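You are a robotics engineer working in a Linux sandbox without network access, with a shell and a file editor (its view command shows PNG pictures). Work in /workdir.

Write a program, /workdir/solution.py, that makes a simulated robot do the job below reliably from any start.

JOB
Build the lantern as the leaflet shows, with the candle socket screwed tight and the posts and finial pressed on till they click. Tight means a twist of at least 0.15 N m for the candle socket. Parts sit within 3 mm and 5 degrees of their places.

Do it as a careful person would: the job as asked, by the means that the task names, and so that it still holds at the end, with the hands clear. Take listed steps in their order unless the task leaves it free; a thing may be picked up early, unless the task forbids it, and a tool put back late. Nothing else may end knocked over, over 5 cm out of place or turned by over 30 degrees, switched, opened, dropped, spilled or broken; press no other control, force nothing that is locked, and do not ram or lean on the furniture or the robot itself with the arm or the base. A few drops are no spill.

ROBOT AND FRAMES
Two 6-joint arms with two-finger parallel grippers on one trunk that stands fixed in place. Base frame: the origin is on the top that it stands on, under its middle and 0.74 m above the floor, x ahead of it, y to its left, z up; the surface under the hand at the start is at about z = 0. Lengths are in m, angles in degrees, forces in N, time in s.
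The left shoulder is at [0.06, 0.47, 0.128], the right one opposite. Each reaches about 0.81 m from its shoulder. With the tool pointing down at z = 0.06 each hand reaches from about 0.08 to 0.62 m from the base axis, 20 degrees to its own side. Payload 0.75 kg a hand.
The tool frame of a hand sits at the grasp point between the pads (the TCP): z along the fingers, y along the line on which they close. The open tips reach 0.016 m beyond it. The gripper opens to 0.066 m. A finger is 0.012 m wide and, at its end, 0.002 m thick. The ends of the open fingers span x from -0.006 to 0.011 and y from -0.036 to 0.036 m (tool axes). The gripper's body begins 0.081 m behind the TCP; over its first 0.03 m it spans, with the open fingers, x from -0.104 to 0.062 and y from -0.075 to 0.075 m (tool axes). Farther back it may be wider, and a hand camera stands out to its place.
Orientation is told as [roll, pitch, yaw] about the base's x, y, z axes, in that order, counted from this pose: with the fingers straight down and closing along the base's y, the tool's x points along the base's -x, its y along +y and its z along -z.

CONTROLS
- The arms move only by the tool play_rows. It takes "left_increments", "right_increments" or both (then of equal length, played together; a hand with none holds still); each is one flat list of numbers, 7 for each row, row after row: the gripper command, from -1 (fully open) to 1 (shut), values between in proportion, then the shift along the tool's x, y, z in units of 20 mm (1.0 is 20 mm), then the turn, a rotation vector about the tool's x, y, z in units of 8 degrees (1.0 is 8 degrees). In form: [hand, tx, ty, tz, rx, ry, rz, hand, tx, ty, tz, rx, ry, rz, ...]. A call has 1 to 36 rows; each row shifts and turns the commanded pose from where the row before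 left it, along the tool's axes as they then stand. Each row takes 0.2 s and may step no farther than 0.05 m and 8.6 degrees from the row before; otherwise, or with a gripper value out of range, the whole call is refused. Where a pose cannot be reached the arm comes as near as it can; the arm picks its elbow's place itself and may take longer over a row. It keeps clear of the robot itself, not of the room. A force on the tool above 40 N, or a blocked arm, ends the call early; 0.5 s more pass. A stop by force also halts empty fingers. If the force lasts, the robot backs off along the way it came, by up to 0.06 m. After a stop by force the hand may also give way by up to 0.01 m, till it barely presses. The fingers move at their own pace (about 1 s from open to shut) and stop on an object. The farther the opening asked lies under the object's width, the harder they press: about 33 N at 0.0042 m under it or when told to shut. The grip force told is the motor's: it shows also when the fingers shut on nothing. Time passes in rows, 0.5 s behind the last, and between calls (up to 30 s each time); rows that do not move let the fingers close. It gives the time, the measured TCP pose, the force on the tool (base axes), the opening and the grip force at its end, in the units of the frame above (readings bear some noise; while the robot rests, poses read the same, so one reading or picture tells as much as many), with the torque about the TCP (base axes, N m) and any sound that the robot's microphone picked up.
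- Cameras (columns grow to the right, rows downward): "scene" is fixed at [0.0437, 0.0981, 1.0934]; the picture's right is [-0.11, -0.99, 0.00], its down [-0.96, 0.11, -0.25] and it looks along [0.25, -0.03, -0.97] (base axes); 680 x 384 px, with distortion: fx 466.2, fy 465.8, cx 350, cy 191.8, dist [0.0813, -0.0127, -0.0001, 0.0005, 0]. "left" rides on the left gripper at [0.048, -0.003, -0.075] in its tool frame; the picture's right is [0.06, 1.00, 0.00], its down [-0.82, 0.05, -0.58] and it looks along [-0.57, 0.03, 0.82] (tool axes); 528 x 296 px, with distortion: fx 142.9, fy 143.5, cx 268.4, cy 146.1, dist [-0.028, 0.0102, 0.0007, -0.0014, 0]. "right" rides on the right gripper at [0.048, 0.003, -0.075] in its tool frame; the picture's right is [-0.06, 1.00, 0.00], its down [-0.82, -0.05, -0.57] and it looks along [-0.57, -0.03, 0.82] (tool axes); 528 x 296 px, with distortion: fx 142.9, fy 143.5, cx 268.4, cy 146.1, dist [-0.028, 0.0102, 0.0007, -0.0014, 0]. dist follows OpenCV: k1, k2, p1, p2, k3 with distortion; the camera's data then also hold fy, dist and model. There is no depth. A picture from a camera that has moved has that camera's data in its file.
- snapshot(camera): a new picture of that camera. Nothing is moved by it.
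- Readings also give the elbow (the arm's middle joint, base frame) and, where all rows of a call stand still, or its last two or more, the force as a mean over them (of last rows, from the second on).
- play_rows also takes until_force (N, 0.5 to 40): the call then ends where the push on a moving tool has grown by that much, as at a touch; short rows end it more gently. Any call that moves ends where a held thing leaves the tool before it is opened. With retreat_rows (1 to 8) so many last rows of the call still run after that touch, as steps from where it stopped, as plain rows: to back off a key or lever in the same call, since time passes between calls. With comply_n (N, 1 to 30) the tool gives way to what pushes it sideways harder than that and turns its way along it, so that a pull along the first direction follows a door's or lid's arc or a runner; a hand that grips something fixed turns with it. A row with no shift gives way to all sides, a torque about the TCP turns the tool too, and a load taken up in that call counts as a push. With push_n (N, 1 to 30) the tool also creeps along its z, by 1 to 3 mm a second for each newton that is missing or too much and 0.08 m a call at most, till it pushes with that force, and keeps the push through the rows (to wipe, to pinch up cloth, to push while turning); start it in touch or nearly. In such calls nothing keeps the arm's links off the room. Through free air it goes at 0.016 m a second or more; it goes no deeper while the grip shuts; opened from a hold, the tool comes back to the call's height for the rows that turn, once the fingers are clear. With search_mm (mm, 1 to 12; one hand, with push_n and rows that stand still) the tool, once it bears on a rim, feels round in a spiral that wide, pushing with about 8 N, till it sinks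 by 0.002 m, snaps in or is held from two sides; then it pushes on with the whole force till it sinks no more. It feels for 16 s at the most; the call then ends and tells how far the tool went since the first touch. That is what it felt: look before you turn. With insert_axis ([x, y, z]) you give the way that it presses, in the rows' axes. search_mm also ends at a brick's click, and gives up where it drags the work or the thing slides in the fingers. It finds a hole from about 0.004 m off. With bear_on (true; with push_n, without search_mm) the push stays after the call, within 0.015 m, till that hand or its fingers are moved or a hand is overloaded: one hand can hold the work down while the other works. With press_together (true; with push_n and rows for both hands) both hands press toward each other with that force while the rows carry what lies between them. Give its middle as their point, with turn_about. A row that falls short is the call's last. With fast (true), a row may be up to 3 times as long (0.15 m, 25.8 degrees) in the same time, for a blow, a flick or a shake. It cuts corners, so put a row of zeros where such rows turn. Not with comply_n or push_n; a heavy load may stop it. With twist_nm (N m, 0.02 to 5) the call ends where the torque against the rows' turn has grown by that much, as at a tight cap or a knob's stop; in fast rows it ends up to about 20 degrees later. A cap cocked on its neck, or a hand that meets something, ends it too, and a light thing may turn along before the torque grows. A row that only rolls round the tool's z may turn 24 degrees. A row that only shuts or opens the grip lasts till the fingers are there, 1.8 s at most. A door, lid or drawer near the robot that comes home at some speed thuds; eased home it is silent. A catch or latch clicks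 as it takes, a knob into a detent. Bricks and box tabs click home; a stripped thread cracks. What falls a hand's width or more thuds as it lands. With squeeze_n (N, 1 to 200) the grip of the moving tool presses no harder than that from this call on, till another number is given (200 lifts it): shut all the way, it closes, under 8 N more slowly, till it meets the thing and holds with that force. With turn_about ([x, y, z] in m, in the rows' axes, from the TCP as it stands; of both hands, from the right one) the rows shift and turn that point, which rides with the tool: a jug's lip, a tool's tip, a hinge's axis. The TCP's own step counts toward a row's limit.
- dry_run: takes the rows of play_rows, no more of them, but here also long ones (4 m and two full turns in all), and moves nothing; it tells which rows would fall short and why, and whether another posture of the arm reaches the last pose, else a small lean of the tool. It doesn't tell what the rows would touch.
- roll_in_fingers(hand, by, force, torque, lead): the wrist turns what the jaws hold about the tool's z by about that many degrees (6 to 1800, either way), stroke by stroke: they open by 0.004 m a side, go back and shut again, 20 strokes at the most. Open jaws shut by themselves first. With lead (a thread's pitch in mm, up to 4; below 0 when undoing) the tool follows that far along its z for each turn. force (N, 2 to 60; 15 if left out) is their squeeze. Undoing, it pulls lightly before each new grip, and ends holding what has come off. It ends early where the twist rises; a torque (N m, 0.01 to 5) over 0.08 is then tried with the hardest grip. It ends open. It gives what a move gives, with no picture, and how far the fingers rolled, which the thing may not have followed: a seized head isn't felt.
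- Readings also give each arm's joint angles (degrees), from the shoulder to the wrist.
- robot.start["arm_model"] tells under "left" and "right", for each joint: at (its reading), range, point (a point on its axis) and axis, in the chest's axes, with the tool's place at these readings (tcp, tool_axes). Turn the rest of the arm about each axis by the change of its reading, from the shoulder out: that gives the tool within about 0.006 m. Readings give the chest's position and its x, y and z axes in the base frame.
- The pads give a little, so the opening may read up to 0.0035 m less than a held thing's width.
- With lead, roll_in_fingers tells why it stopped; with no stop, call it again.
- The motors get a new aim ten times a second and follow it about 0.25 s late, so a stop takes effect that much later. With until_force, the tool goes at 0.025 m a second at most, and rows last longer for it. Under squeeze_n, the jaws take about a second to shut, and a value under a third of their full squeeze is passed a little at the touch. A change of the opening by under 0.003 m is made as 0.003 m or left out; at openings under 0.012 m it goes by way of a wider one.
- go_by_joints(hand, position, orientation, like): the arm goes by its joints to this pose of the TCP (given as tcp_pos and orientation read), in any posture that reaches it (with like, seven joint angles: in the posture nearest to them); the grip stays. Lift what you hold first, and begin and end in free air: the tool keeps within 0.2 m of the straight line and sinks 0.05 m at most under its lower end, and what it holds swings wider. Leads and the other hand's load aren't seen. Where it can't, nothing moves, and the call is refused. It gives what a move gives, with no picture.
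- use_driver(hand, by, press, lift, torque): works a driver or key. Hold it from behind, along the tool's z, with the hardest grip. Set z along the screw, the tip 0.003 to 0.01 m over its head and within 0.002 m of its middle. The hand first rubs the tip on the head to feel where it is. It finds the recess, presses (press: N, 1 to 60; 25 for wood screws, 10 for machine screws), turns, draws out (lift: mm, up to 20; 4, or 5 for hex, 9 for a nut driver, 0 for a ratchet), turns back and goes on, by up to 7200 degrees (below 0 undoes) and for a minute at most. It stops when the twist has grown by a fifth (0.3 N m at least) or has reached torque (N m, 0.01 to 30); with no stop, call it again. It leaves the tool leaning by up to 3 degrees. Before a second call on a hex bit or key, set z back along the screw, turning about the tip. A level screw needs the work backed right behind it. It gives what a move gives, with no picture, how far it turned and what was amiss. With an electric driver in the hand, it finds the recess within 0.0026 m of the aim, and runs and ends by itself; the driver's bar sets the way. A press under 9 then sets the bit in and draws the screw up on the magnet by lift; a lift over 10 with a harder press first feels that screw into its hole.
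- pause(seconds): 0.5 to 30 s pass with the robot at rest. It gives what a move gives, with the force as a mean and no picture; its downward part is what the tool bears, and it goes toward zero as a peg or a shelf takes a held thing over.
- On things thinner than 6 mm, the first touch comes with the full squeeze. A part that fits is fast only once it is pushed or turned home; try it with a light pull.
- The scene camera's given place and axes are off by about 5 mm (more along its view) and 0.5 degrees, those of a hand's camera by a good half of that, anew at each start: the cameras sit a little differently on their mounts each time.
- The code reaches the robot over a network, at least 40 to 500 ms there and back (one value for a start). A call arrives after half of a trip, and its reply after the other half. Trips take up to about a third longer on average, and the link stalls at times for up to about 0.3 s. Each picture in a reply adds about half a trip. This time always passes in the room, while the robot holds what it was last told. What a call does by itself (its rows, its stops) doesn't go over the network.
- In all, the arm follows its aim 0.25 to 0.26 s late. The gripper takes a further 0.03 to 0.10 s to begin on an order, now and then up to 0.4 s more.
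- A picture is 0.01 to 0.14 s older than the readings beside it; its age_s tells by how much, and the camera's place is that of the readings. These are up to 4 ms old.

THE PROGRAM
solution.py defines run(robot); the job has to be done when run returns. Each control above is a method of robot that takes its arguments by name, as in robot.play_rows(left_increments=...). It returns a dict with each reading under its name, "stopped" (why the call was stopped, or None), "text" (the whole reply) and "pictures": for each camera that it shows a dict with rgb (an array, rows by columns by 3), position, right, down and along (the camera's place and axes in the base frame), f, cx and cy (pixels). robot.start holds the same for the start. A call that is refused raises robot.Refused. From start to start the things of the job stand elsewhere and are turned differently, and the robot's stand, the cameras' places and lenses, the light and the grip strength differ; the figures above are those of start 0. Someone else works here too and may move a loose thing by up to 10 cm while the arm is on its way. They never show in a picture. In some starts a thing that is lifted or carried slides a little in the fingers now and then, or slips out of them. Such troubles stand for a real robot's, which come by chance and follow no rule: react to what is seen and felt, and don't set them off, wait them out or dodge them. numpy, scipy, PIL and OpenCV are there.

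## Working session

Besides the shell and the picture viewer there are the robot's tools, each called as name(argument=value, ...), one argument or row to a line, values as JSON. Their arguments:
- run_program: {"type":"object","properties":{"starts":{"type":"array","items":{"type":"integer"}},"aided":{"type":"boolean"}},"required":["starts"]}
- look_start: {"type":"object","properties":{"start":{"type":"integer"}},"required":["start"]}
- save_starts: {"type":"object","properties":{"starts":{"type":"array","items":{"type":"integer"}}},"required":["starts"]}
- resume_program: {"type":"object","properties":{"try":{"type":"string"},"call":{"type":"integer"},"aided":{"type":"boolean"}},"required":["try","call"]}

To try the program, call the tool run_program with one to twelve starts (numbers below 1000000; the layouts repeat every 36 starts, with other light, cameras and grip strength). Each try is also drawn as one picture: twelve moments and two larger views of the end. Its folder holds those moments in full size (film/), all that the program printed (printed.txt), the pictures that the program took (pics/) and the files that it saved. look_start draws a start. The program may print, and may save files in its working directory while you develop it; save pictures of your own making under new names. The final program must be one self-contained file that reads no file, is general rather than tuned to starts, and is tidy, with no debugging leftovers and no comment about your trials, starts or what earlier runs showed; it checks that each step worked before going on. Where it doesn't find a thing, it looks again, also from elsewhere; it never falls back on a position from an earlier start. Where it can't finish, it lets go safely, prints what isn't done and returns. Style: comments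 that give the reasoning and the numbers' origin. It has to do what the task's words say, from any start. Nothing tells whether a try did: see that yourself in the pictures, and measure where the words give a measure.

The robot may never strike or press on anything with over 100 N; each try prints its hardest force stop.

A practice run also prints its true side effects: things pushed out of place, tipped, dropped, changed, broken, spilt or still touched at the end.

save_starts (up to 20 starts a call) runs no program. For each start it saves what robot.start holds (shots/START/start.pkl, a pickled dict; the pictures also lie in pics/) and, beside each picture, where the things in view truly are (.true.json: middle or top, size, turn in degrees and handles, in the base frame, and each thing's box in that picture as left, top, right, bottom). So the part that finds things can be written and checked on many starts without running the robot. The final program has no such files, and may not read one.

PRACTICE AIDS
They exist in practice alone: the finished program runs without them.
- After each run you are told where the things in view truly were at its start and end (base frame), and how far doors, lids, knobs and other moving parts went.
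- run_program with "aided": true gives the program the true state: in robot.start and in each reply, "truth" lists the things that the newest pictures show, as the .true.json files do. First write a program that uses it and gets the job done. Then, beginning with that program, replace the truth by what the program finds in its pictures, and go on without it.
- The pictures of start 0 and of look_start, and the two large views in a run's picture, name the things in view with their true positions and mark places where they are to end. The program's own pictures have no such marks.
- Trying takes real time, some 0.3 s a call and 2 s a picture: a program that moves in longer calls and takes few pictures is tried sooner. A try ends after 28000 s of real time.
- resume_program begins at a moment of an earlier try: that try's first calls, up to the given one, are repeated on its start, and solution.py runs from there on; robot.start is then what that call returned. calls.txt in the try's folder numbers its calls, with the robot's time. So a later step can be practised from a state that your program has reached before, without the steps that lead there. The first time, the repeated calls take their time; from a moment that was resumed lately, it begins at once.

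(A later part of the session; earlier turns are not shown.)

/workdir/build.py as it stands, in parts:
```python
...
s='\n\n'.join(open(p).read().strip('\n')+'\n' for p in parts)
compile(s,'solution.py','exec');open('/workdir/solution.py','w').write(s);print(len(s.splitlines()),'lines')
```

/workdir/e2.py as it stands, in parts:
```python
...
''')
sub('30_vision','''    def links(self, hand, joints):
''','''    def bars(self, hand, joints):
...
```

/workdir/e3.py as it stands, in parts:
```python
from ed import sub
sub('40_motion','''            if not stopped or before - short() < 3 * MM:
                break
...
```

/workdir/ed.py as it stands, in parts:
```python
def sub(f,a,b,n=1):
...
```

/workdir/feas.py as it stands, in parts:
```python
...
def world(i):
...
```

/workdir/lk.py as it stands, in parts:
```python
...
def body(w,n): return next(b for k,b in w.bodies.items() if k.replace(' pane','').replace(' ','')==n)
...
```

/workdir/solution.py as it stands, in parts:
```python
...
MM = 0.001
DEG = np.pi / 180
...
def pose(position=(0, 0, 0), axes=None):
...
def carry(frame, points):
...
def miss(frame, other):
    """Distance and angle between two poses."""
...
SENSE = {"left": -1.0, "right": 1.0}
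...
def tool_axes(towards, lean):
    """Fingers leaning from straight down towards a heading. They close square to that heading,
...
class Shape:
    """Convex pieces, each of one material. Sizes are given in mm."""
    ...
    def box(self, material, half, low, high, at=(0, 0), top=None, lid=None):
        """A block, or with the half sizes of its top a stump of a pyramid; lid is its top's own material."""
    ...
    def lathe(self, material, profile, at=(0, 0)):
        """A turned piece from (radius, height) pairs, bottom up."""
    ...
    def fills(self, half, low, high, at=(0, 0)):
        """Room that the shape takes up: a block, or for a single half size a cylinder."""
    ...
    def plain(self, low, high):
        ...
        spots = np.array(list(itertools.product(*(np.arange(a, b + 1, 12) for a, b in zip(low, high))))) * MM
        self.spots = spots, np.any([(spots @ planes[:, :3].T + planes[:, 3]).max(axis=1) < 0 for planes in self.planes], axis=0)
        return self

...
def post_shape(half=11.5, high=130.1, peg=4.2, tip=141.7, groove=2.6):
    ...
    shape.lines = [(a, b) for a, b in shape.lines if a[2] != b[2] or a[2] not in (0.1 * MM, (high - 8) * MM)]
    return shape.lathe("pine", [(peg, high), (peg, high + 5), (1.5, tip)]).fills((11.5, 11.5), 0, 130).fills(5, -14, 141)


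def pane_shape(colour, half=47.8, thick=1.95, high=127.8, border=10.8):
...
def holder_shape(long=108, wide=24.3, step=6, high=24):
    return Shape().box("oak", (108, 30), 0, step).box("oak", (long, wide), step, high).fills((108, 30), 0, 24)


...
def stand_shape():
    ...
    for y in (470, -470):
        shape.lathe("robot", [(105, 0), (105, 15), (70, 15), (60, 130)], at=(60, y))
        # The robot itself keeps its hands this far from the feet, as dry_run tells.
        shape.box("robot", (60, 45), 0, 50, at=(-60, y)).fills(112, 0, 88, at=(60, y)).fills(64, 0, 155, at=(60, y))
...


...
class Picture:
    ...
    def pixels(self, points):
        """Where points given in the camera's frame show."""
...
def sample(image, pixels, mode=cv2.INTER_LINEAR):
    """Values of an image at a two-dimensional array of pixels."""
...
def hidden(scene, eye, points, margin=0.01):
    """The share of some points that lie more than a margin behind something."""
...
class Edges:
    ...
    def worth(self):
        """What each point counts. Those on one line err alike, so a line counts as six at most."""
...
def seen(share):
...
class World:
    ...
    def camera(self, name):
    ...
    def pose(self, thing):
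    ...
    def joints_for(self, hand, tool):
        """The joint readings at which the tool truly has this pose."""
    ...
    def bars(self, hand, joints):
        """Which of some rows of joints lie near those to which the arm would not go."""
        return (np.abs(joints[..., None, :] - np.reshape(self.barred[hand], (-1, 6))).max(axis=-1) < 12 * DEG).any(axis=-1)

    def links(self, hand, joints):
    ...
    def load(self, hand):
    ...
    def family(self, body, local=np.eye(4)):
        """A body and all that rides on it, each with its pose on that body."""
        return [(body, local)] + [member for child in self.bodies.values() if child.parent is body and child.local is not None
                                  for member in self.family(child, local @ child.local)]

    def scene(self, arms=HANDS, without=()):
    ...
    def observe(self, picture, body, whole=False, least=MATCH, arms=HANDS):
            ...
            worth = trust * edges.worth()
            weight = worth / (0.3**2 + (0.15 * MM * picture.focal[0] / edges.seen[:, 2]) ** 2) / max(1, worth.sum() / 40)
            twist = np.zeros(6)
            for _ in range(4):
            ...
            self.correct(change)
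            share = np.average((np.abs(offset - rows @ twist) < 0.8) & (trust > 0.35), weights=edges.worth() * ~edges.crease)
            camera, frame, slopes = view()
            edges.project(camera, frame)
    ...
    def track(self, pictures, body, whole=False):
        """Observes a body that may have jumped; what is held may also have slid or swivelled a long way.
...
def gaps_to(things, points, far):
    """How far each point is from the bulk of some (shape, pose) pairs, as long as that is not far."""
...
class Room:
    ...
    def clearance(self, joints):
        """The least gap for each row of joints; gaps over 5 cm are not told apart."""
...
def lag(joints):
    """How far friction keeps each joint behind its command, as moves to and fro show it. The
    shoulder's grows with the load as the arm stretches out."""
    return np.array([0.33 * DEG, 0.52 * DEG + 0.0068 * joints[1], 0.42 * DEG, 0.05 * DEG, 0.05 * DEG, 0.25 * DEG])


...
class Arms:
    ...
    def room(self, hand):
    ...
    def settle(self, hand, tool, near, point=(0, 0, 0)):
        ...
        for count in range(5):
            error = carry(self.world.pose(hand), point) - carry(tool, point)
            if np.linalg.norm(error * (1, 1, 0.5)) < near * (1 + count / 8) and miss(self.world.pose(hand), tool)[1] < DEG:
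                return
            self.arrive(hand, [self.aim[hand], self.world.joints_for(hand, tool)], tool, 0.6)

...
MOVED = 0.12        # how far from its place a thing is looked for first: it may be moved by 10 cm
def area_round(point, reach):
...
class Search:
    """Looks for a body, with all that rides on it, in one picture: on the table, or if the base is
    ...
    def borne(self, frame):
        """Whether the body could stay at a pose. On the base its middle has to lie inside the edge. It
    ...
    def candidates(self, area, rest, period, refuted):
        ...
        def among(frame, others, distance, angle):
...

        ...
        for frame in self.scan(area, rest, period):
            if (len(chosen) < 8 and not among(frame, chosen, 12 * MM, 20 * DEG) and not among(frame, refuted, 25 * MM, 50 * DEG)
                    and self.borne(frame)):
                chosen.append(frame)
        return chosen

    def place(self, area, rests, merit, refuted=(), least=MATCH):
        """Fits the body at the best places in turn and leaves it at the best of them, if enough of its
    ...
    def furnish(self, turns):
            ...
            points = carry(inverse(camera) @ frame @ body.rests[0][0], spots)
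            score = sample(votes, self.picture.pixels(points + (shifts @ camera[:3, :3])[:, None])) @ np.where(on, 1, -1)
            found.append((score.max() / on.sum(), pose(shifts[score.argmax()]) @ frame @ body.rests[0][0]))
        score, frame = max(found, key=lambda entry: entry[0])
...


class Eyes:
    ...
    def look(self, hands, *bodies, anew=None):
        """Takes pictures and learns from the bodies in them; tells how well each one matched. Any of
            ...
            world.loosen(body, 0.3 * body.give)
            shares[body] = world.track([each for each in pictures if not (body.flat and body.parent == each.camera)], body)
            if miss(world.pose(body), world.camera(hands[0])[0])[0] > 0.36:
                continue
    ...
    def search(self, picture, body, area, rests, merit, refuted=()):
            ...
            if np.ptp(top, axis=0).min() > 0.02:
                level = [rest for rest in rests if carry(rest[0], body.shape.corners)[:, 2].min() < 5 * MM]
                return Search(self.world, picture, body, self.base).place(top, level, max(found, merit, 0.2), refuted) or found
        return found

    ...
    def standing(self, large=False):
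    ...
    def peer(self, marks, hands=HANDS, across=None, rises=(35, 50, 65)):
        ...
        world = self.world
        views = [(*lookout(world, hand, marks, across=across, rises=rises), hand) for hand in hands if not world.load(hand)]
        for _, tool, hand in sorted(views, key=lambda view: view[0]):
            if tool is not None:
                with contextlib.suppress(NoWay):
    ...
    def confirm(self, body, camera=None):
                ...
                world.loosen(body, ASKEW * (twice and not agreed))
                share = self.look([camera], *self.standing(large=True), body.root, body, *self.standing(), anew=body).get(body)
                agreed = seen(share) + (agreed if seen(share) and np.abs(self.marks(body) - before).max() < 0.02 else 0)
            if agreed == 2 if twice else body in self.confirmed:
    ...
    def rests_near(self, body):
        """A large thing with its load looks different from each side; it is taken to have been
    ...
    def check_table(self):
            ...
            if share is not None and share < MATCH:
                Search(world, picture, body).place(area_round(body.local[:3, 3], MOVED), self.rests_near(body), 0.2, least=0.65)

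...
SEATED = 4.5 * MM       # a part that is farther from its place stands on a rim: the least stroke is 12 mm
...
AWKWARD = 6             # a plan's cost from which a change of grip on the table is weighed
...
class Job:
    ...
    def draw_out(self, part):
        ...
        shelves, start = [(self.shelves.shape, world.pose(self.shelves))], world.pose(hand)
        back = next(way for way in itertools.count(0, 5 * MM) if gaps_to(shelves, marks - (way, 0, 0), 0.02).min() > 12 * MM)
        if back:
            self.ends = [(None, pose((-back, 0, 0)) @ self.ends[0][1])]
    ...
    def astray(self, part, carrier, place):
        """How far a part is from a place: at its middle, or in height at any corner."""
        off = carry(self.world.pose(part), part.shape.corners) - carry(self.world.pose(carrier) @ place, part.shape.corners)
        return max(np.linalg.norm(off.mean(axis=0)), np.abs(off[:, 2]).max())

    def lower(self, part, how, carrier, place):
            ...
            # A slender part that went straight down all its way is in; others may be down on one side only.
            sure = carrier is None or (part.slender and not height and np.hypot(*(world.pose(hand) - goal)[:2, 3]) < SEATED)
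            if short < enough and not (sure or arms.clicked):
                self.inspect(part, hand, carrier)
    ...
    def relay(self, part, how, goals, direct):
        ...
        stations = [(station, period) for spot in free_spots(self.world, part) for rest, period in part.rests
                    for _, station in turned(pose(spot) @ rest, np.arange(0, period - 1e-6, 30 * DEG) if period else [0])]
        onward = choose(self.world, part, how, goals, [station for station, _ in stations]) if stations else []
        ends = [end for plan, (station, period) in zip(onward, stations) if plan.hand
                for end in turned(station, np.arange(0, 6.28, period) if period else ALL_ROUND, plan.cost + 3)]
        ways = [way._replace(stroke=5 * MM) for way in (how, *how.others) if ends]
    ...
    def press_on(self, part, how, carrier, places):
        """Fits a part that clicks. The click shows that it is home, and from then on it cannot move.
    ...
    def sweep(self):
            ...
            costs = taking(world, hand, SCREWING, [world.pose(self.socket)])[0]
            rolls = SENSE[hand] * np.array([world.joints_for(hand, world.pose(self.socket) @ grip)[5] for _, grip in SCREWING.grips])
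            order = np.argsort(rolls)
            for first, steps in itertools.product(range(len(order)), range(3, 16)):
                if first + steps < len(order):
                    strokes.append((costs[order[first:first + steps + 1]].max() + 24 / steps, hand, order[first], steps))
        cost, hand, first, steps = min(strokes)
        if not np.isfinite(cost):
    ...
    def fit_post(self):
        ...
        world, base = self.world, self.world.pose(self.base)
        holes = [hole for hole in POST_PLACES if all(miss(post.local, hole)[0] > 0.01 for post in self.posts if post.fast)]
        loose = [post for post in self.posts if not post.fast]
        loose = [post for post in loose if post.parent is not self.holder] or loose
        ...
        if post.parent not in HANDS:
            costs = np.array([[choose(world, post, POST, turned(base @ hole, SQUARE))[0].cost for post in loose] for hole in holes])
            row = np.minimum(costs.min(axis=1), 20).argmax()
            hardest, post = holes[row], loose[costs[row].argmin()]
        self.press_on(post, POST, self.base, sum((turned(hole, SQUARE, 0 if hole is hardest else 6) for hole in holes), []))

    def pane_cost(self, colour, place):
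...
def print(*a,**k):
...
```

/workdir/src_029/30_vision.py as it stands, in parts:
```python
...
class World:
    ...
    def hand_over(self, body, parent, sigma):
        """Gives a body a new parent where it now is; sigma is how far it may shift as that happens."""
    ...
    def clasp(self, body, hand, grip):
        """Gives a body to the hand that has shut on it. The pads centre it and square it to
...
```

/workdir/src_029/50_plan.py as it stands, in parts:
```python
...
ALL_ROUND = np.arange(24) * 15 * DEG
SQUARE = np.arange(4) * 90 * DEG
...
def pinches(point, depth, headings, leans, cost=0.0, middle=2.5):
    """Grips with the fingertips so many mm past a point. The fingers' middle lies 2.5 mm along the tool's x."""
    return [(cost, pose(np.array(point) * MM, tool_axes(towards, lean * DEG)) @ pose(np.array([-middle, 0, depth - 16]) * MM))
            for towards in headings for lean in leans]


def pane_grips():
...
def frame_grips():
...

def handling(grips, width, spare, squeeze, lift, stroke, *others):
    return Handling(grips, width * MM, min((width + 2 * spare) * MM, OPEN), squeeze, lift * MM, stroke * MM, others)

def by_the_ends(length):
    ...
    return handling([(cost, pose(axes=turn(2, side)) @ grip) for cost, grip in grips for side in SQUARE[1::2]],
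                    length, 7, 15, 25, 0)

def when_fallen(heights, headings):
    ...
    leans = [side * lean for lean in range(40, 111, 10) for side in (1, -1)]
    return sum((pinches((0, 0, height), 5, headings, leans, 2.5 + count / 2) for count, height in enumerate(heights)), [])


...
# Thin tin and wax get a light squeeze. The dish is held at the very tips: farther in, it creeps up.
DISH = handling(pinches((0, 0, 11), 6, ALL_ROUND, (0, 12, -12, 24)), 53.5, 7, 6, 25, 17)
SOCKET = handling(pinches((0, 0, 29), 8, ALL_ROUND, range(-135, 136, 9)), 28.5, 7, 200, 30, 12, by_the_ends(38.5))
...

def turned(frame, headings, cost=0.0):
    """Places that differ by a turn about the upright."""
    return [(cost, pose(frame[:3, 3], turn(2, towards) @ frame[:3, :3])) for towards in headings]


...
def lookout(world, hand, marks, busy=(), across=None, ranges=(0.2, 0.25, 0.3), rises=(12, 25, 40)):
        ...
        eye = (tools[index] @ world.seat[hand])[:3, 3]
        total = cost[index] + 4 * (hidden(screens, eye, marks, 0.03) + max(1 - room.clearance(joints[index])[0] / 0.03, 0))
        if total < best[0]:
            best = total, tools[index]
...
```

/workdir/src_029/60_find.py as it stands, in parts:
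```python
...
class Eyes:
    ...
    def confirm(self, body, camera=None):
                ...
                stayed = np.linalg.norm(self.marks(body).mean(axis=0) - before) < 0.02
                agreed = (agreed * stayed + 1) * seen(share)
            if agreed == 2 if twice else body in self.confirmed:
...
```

```bash
cd /workdir && export OMP_NUM_THREADS=1 OPENBLAS_NUM_THREADS=1 && cat > e5.py <<'E'
from ed import sub
sub('20_shapes','''        self.spots = spots, np.any([(spots @ planes[:, :3].T + planes[:, 3]).max(axis=1) < 0 for planes in self.planes], axis=0)
''','''        within = [(spots @ planes[:, :3].T + planes[:, 3]).max(axis=1) < 0 for planes in self.planes]
        self.spots = spots, np.any(within, axis=0)
''')
sub('20_shapes','''    return shape.lathe("pine", [(peg, high), (peg, high + 5), (1.5, tip)]).fills((11.5, 11.5), 0, 130).fills(5, -14, 141)
''','''    shape.lathe("pine", [(peg, high), (peg, high + 5), (1.5, tip)])
    return shape.fills((11.5, 11.5), 0, 130).fills(5, -14, 141)
''')
sub('20_shapes','''    return Shape().box("oak", (108, 30), 0, step).box("oak", (long, wide), step, high).fills((108, 30), 0, 24)''','''    return Shape().box("oak", (long, 30), 0, step).box("oak", (long, wide), step, high).fills((long, 30), 0, high)''')
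sub('20_shapes','''        # The robot itself keeps its hands this far from the feet, as dry_run tells.''','''        # The robot refuses poses that bring a hand nearer to a foot than this.''')
sub('30_vision','''        return (np.abs(joints[..., None, :] - np.reshape(self.barred[hand], (-1, 6))).max(axis=-1) < 12 * DEG).any(axis=-1)
''','''        apart = np.abs(joints[..., None, :] - np.reshape(self.barred[hand], (-1, 6))).max(axis=-1)
        return (apart < 12 * DEG).any(axis=-1)
''')
sub('30_vision','''        return [(body, local)] + [member for child in self.bodies.values() if child.parent is body and child.local is not None
                                  for member in self.family(child, local @ child.local)]
''','''        children = [child for child in self.bodies.values() if child.parent is body and child.local is not None]
        return [(body, local)] + [member for child in children for member in self.family(child, local @ child.local)]
''')
sub('30_vision','''            weight = worth / (0.3**2 + (0.15 * MM * picture.focal[0] / edges.seen[:, 2]) ** 2) / max(1, worth.sum() / 40)
''','''            variance = 0.3**2 + (0.15 * MM * picture.focal[0] / edges.seen[:, 2]) ** 2
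            weight = worth / variance / max(1, worth.sum() / 40)
''')
sub('30_vision','''            share = np.average((np.abs(offset - rows @ twist) < 0.8) & (trust > 0.35), weights=edges.worth() * ~edges.crease)
''','''            matched = (np.abs(offset - rows @ twist) < 0.8) & (trust > 0.35)
            share = np.average(matched, weights=edges.worth() * ~edges.crease)
''')
sub('40_motion','''            error = carry(self.world.pose(hand), point) - carry(tool, point)
            if np.linalg.norm(error * (1, 1, 0.5)) < near * (1 + count / 8) and miss(self.world.pose(hand), tool)[1] < DEG:
''','''            now = self.world.pose(hand)
            error = np.linalg.norm((carry(now, point) - carry(tool, point)) * (1, 1, 0.5))
            if error < near * (1 + count / 8) and miss(now, tool)[1] < DEG:
''')
sub('40_motion','''    """How far friction keeps each joint behind its command, as moves to and fro show it. The
    shoulder's grows with the load as the arm stretches out."""''','''    """How far friction keeps each joint behind its command: half the dead band of its reading in a
    move to and fro. The shoulder's grows with the load as the arm stretches out."""''')
sub('50_plan','''    return [(cost, pose(np.array(point) * MM, tool_axes(towards, lean * DEG)) @ pose(np.array([-middle, 0, depth - 16]) * MM))
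            for towards in headings for lean in leans]
''','''    tcp = pose(np.array([-middle, 0, depth - 16]) * MM)
    return [(cost, pose(np.array(point) * MM, tool_axes(towards, lean * DEG)) @ tcp)
            for towards in headings for lean in leans]
''')
sub('50_plan','''    return sum((pinches((0, 0, height), 5, headings, leans, 2.5 + count / 2) for count, height in enumerate(heights)), [])
''','''    return [grip for count, height in enumerate(heights)
            for grip in pinches((0, 0, height), 5, headings, leans, 2.5 + count / 2)]
''')
sub('50_plan','''def handling(grips, width, spare, squeeze, lift, stroke, *others):
    return''','''def handling(grips, width, lift, stroke, spare=7, squeeze=200, others=()):
    """From sizes in mm. The spare room on each side of the part covers the error of a settled hand
    twice over; a squeeze of 200 N leaves the grip unlimited."""
    return''')
sub('50_plan','''                    length, 7, 15, 25, 0)''','''                    width=length, lift=25, stroke=0, squeeze=15)''')
s=open('src/50_plan.py').read()
a=s.index('DISH = handling(');b=s.index('\n\n\ndef turned(')
s=s[:a]+'''DISH = handling(pinches((0, 0, 11), 6, ALL_ROUND, (0, 12, -12, 24)), width=53.5, lift=25, stroke=17, squeeze=6)
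SOCKET = handling(pinches((0, 0, 29), 8, ALL_ROUND, range(-135, 136, 9)),
                  width=28.5, lift=30, stroke=12, others=[by_the_ends(38.5)])
# Screwing turns the hand round its own axis, which has to be the socket's.
SCREWING = handling(pinches((0, 0, 30), 9, ALL_ROUND, [0], middle=0), width=28.5, lift=0, stroke=0)
CANDLE = handling(pinches((0, 0, 44), 11, ALL_ROUND, range(-90, 91, 10)) + when_fallen([44], ALL_ROUND),
                  width=20, lift=25, stroke=20, spare=8, squeeze=15)
POST = handling(pinches((0, 0, 114), 14, SQUARE, range(-90, 91, 10)) + when_fallen([116, 95, 70, 45], SQUARE),
                width=23, lift=30, stroke=15, spare=6)
PANE = handling(pane_grips(), width=4, lift=40, stroke=131)
FRAME = handling(frame_grips(), width=32, lift=25, stroke=12)
ROOF = handling(pinches((0, 0, 60), 8, ALL_ROUND, range(-30, 61, 10)), width=32, lift=25, stroke=13)
FINIAL = handling(pinches((0, 0, 19.4), 8, ALL_ROUND, range(-90, 91, 6)),
                  width=28, lift=30, stroke=12, others=[by_the_ends(34)])'''+s[b:]
open('src/50_plan.py','w').write(s)
sub('50_plan','''        total = cost[index] + 4 * (hidden(screens, eye, marks, 0.03) + max(1 - room.clearance(joints[index])[0] / 0.03, 0))
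''','''        cramped = max(1 - room.clearance(joints[index])[0] / 0.03, 0)
        total = cost[index] + 4 * (hidden(screens, eye, marks, 0.03) + cramped)
''')
sub('60_find','''            if (len(chosen) < 8 and not among(frame, chosen, 12 * MM, 20 * DEG) and not among(frame, refuted, 25 * MM, 50 * DEG)
                    and self.borne(frame)):
''','''            if (len(chosen) < 8 and not among(frame, chosen, 12 * MM, 20 * DEG)
                    and not among(frame, refuted, 25 * MM, 50 * DEG) and self.borne(frame)):
''')
sub('60_find','''            score = sample(votes, self.picture.pixels(points + (shifts @ camera[:3, :3])[:, None])) @ np.where(on, 1, -1)
''','''            pixels = self.picture.pixels(points + (shifts @ camera[:3, :3])[:, None])
            score = sample(votes, pixels) @ np.where(on, 1, -1)
''')
sub('60_find','''            shares[body] = world.track([each for each in pictures if not (body.flat and body.parent == each.camera)], body)
''','''            useful = [picture for picture in pictures if not (body.flat and body.parent == picture.camera)]
            shares[body] = world.track(useful, body)
''')
sub('60_find','''                level = [rest for rest in rests if carry(rest[0], body.shape.corners)[:, 2].min() < 5 * MM]
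                return Search(self.world, picture, body, self.base).place(top, level, max(found, merit, 0.2), refuted) or found
''','''                rests = [rest for rest in rests if carry(rest[0], body.shape.corners)[:, 2].min() < 5 * MM]
                on_base = Search(self.world, picture, body, self.base)
                return on_base.place(top, rests, max(found, merit, 0.2), refuted) or found
''')
sub('60_find','''        views = [(*lookout(world, hand, marks, across=across, rises=rises), hand) for hand in hands if not world.load(hand)]
''','''        views = [(*lookout(world, hand, marks, across=across, rises=rises), hand)
                 for hand in hands if not world.load(hand)]
''')
sub('60_find','''                share = self.look([camera], *self.standing(large=True), body.root, body, *self.standing(), anew=body).get(body)
''','''                shares = self.look([camera], *self.standing(large=True), body.root, body, *self.standing(), anew=body)
''')
sub('60_find','(agreed * stayed + 1) * seen(share)','(agreed * stayed + 1) * seen(shares.get(body))')
sub('60_find','''                Search(world, picture, body).place(area_round(body.local[:3, 3], MOVED), self.rests_near(body), 0.2, least=0.65)''','''                area = area_round(body.local[:3, 3], MOVED)
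                Search(world, picture, body).place(area, self.rests_near(body), 0.2, least=0.65)''')
sub('70_job','''        back = next(way for way in itertools.count(0, 5 * MM) if gaps_to(shelves, marks - (way, 0, 0), 0.02).min() > 12 * MM)
''','''        back = 0
        while gaps_to(shelves, marks - (back, 0, 0), 0.02).min() <= 12 * MM:
            back += 5 * MM
''')
sub('70_job','''        off = carry(self.world.pose(part), part.shape.corners) - carry(self.world.pose(carrier) @ place, part.shape.corners)
''','''        corners = part.shape.corners
        off = carry(self.world.pose(part), corners) - carry(self.world.pose(carrier) @ place, corners)
''')
sub('70_job','''            sure = carrier is None or (part.slender and not height and np.hypot(*(world.pose(hand) - goal)[:2, 3]) < SEATED)
''','''            straight = np.hypot(*(world.pose(hand) - goal)[:2, 3]) < SEATED
            sure = carrier is None or (part.slender and not height and straight)
''')
sub('70_job','''                    for _, station in turned(pose(spot) @ rest, np.arange(0, period - 1e-6, 30 * DEG) if period else [0])]
''','''                    for _, station in turned(pose(spot) @ rest, np.arange(0, max(period - DEG, DEG), 30 * DEG))]
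''')
sub('70_job','np.arange(0, 6.28, period)','np.arange(0, 359 * DEG, period)')
sub('70_job','''            rolls = SENSE[hand] * np.array([world.joints_for(hand, world.pose(self.socket) @ grip)[5] for _, grip in SCREWING.grips])
            order = np.argsort(rolls)
''','''            tools = np.array([world.pose(self.socket) @ grip for _, grip in SCREWING.grips])
            order = np.argsort(SENSE[hand] * world.joints_for(hand, tools)[:, 5])
''')
sub('70_job','''                    strokes.append((costs[order[first:first + steps + 1]].max() + 24 / steps, hand, order[first], steps))
''','''                    worst = costs[order[first:first + steps + 1]].max()
                    strokes.append((worst + len(order) / steps, hand, order[first], steps))
''')
sub('70_job','''        holes = [hole for hole in POST_PLACES if all(miss(post.local, hole)[0] > 0.01 for post in self.posts if post.fast)]
''','''        filled = [post.local for post in self.posts if post.fast]
        holes = [hole for hole in POST_PLACES if all(miss(place, hole)[0] > 0.01 for place in filled)]
''')
sub('70_job','''            costs = np.array([[choose(world, post, POST, turned(base @ hole, SQUARE))[0].cost for post in loose] for hole in holes])
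''','''            costs = np.array([[choose(world, post, POST, turned(base @ hole, SQUARE))[0].cost for post in loose]
                              for hole in holes])
''')
sub('70_job','''        self.press_on(post, POST, self.base, sum((turned(hole, SQUARE, 0 if hole is hardest else 6) for hole in holes), []))
''','''        places = [place for hole in holes for place in turned(hole, SQUARE, 0 if hole is hardest else AWKWARD)]
        self.press_on(post, POST, self.base, places)
''')
E
python3 e5.py && python3 build.py && awk 'length>120' solution.py | wc -l && cat > unused.py <<'E'
import ast,re,collections
s=open('solution.py').read();t=ast.parse(s)
names=collections.Counter(re.findall(r'[A-Za-z_]\w*',re.sub(r'#.*','',s)))
for n in ast.walk(t):
    if isinstance(n,(ast.FunctionDef,ast.ClassDef)) and names[n.name]<2 and not n.name.startswith('__'): print('def',n.name)
    if isinstance(n,ast.FunctionDef):
        loads={x.id for x in ast.walk(n) if isinstance(x,ast.Name) and isinstance(x.ctx,ast.Load)}
        for a in n.args.args+n.args.kwonlyargs:
            if a.arg not in loads and a.arg!='self': print('arg',n.name,a.arg)
        for x in ast.walk(n):
            if isinstance(x,ast.Name) and isinstance(x.ctx,ast.Store) and x.id not in loads and x.id!='_': print('var',n.name,x.id)
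for n in t.body:
    if isinstance(n,ast.Assign):
        for x in ast.walk(n.targets[0]):
            if isinstance(x,ast.Name) and names[x.id]<2: print('const',x.id)
    if isinstance(n,(ast.Import,ast.ImportFrom)):
        for a in n.names:
            if names[a.asname or a.name]<2: print('import',a.name)
attrs=collections.Counter(x.attr for x in ast.walk(t) if isinstance(x,ast.Attribute) and isinstance(x.ctx,ast.Load))
for x in ast.walk(t):
    if isinstance(x,ast.Attribute) and isinstance(x.ctx,ast.Store) and not attrs[x.attr]: print('attr',x.attr)
E
python3 unused.py; grep -n -i "start [0-9]\|trial\|earlier\|runs\b\|print(" solution.py | cut -c1-150
```

```text
2495 lines
0
def hand_over
655:        """How much of the expected step shows (1 is all) for rows of trial pixels, one per edge."""
928:        picture come first, then ever finer ones round the best trials."""
938:            trials = best[np.arange(count) % len(best)] + scale * self.random.normal(size=(count, 6))
939:            trials = np.vstack([best, trials])
942:            pixels = edges.pixel + np.einsum("nij,tj->tni", motion, trials)
943:            merit = edges.score(tint, pixels, 2.0 if coarse else edges.SIDE) - 0.008 * np.square(trials).sum(axis=1)
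944:            best = trials[np.argsort(-merit)[:10]]
1131:        def trials():
1148:        for count, trial in enumerate(trials()):
1149:            path = np.vstack([start, *between(trial, 2.5 * DEG)])
1156:                best, shortfall = trial, short
1941:        match may have spoilt an earlier survey, so nothing of that is kept."""
2302:                print(f"  the {part.name} was pressed with 30 N, but no click was heard")
2472:                print(f"  {latest}")
2493:        print("Done:", steps.pop(0)[0])
2495:    print("Not done: " + "; ".join(name for name, _ in steps) if steps else "The lantern is built.")
```

```bash
cd /workdir && ls && grep -n "hand_over" -r src | head && wc -l src/*.py solution.py
```

```text
__pycache__
build.py
cal1.pkl
cal1.py
cal2.py
cal3.py
cal4.py
cs.py
dev_env.py
diag.py
e1.py
e2.py
e3.py
e4.py
e5.py
ed.py
ends.py
f1.txt
f2.txt
fd.py
feas.py
fitdims.py
geo0.py
hs.py
jt.py
jtest.py
lg.py
lib0.py
lk.py
mock.py
mont.py
nt.sh
own.py
pal.py
pb.py
pb2.py
pb3.py
pics
pz.py
reach.py
rect.py
rg.py
rp.py
runs
rv.py
sc.py
sd.py
seg.py
shots
solution.py
src
src_021
src_022
src_023
src_024
src_025
src_026
src_027
src_029
src_ctx6
start0
t1.py
t10.py
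t11.py
t12.py
t13.py
t14.py
t15.py
t16.py
t17.py
t18.py
t19.py
t2.py
t20.py
t21.py
t22.py
t23.py
t24.py
t25.py
t26.py
t27.py
t28.py
t29.py
t3.py
t30.py
t31.py
t32.py
t33.py
t34.py
t4.py
t5.py
t6.py
t7.py
t8.py
t9.py
tf.py
tf2.py
tf3.py
tf4.py
tr.py
unused.py
up.py
v
vis0.py
vv.pkl
zb.py
src/30_vision.py:349:    def hand_over(self, body, parent, sigma):
src/exp.py:45:    a.grip(h,SOCKET.opening);w.hand_over(job.socket,job.base,doubt(1,1,1));job.look(OTHER[h],job.base,job.socket)
   201 src/10_kin.py
   309 src/20_shapes.py
   535 src/30_vision.py
   337 src/40_motion.py
   208 src/50_plan.py
   373 src/60_find.py
   526 src/70_job.py
   186 src/dev.py
   109 src/exp.py
    19 src/hyst.py
    26 src/probe.py
    18 src/wide.py
  2495 solution.py
  5342 total
```

```bash
cd /workdir && sed -n 340,365p src/30_vision.py
```

```text
        return self.riding(name if name in HANDS else None, nudged(self.seat[name], self.state[block]), block)

    def pose(self, thing):
        return self.locate(thing)[0]

    def relative(self, thing, other):
        """Slopes of one (pose, slopes) pair's twist against another's, in the base frame's axes."""
        return thing[1] - lever(thing[0][:3, 3] - other[0][:3, 3]) @ other[1]

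    def hand_over(self, body, parent, sigma):
        """Gives a body a new parent where it now is; sigma is how far it may shift as that happens."""
        own, carrier = self.locate(body), self.locate(parent)
        change = np.eye(len(self.state))
        change[body.block] = both(carrier[0][:3, :3].T) @ self.relative(own, carrier)
        self.spread = change @ self.spread @ change.T
        body.local, body.parent = inverse(carrier[0]) @ own[0], parent
        self.loosen(body, sigma)

    def clasp(self, body, hand, grip):
        """Gives a body to the hand that has shut on it. The pads centre it and square it to
        themselves, to within its wobble; along them it stays where it was seen to be."""
        before, meant = inverse(self.pose(hand)) @ self.pose(body), inverse(grip)
        rolled = np.zeros(6)
        if body.turned:
            meant = meant @ pose(axes=turn(2, spin_of(meant[:3, :3].T @ before[:3, :3])[2]))
            rolled[3:] = meant[:3, 2] * 1.5 * DEG
```

```bash
cd /workdir && export OMP_NUM_THREADS=1 OPENBLAS_NUM_THREADS=1 && python3 - <<'E'
p='src/30_vision.py'
s=open(p).read()
a=s.index('    def hand_over(')
b=s.index('    def clasp(')
s=s[:a]+s[b:]
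open(p,'w').write(s)
E
python3 build.py && python3 unused.py; python3 build.py dev && time python3 mock.py 3 0 10
```

```text
2486 lines
2674 lines
3 dis:l0(0)0 soc:l-36(2)54 swl225 can:l0(0)0 pos:l0(0)0 pos:l0(0)0 pos:l0(0)0 pos:l0(0)0 gre:l20(0)20 blu:l20(0)20 red:l20(0)20 yel:l30(1)30 fra:r45(4)45 roo:l50(3)50 fin:l10(3)-72 | 764s 218 calls cpu 19
0 dis:l0(0)0 soc:l30(7)30R soc:l-36(2)54 swl225 can:l10(0)10 pos:l40(1)40 pos:l20(0)20 pos:l20(0)20 pos:l0(0)0 gre:l40(2)40 blu:l50(3)50 red:l40(2)40 yel:l50(3)50 fra:r35(2)35 roo:r50(3)50 fin:l-22(2)60 | 794s 229 calls cpu 18
10 dis:l0(1)0 soc:l0(5)0R soc:l-36(2)54 swl225 can:l0(0)0 pos:l0(0)0 pos:l0(0)0 pos:l0(0)0 pos:l0(0)0 gre:l10(0)10 blu:l10(0)10 red:l10(0)10 yel:l10(0)10 fra:l25(1)25 roo:l40(2)40 fin:l-13(9)-13R fin:l-28(2)54 | 825s 240 calls cpu 23
real	1m0.701s
user	0m58.832s
sys	0m0.365s
```

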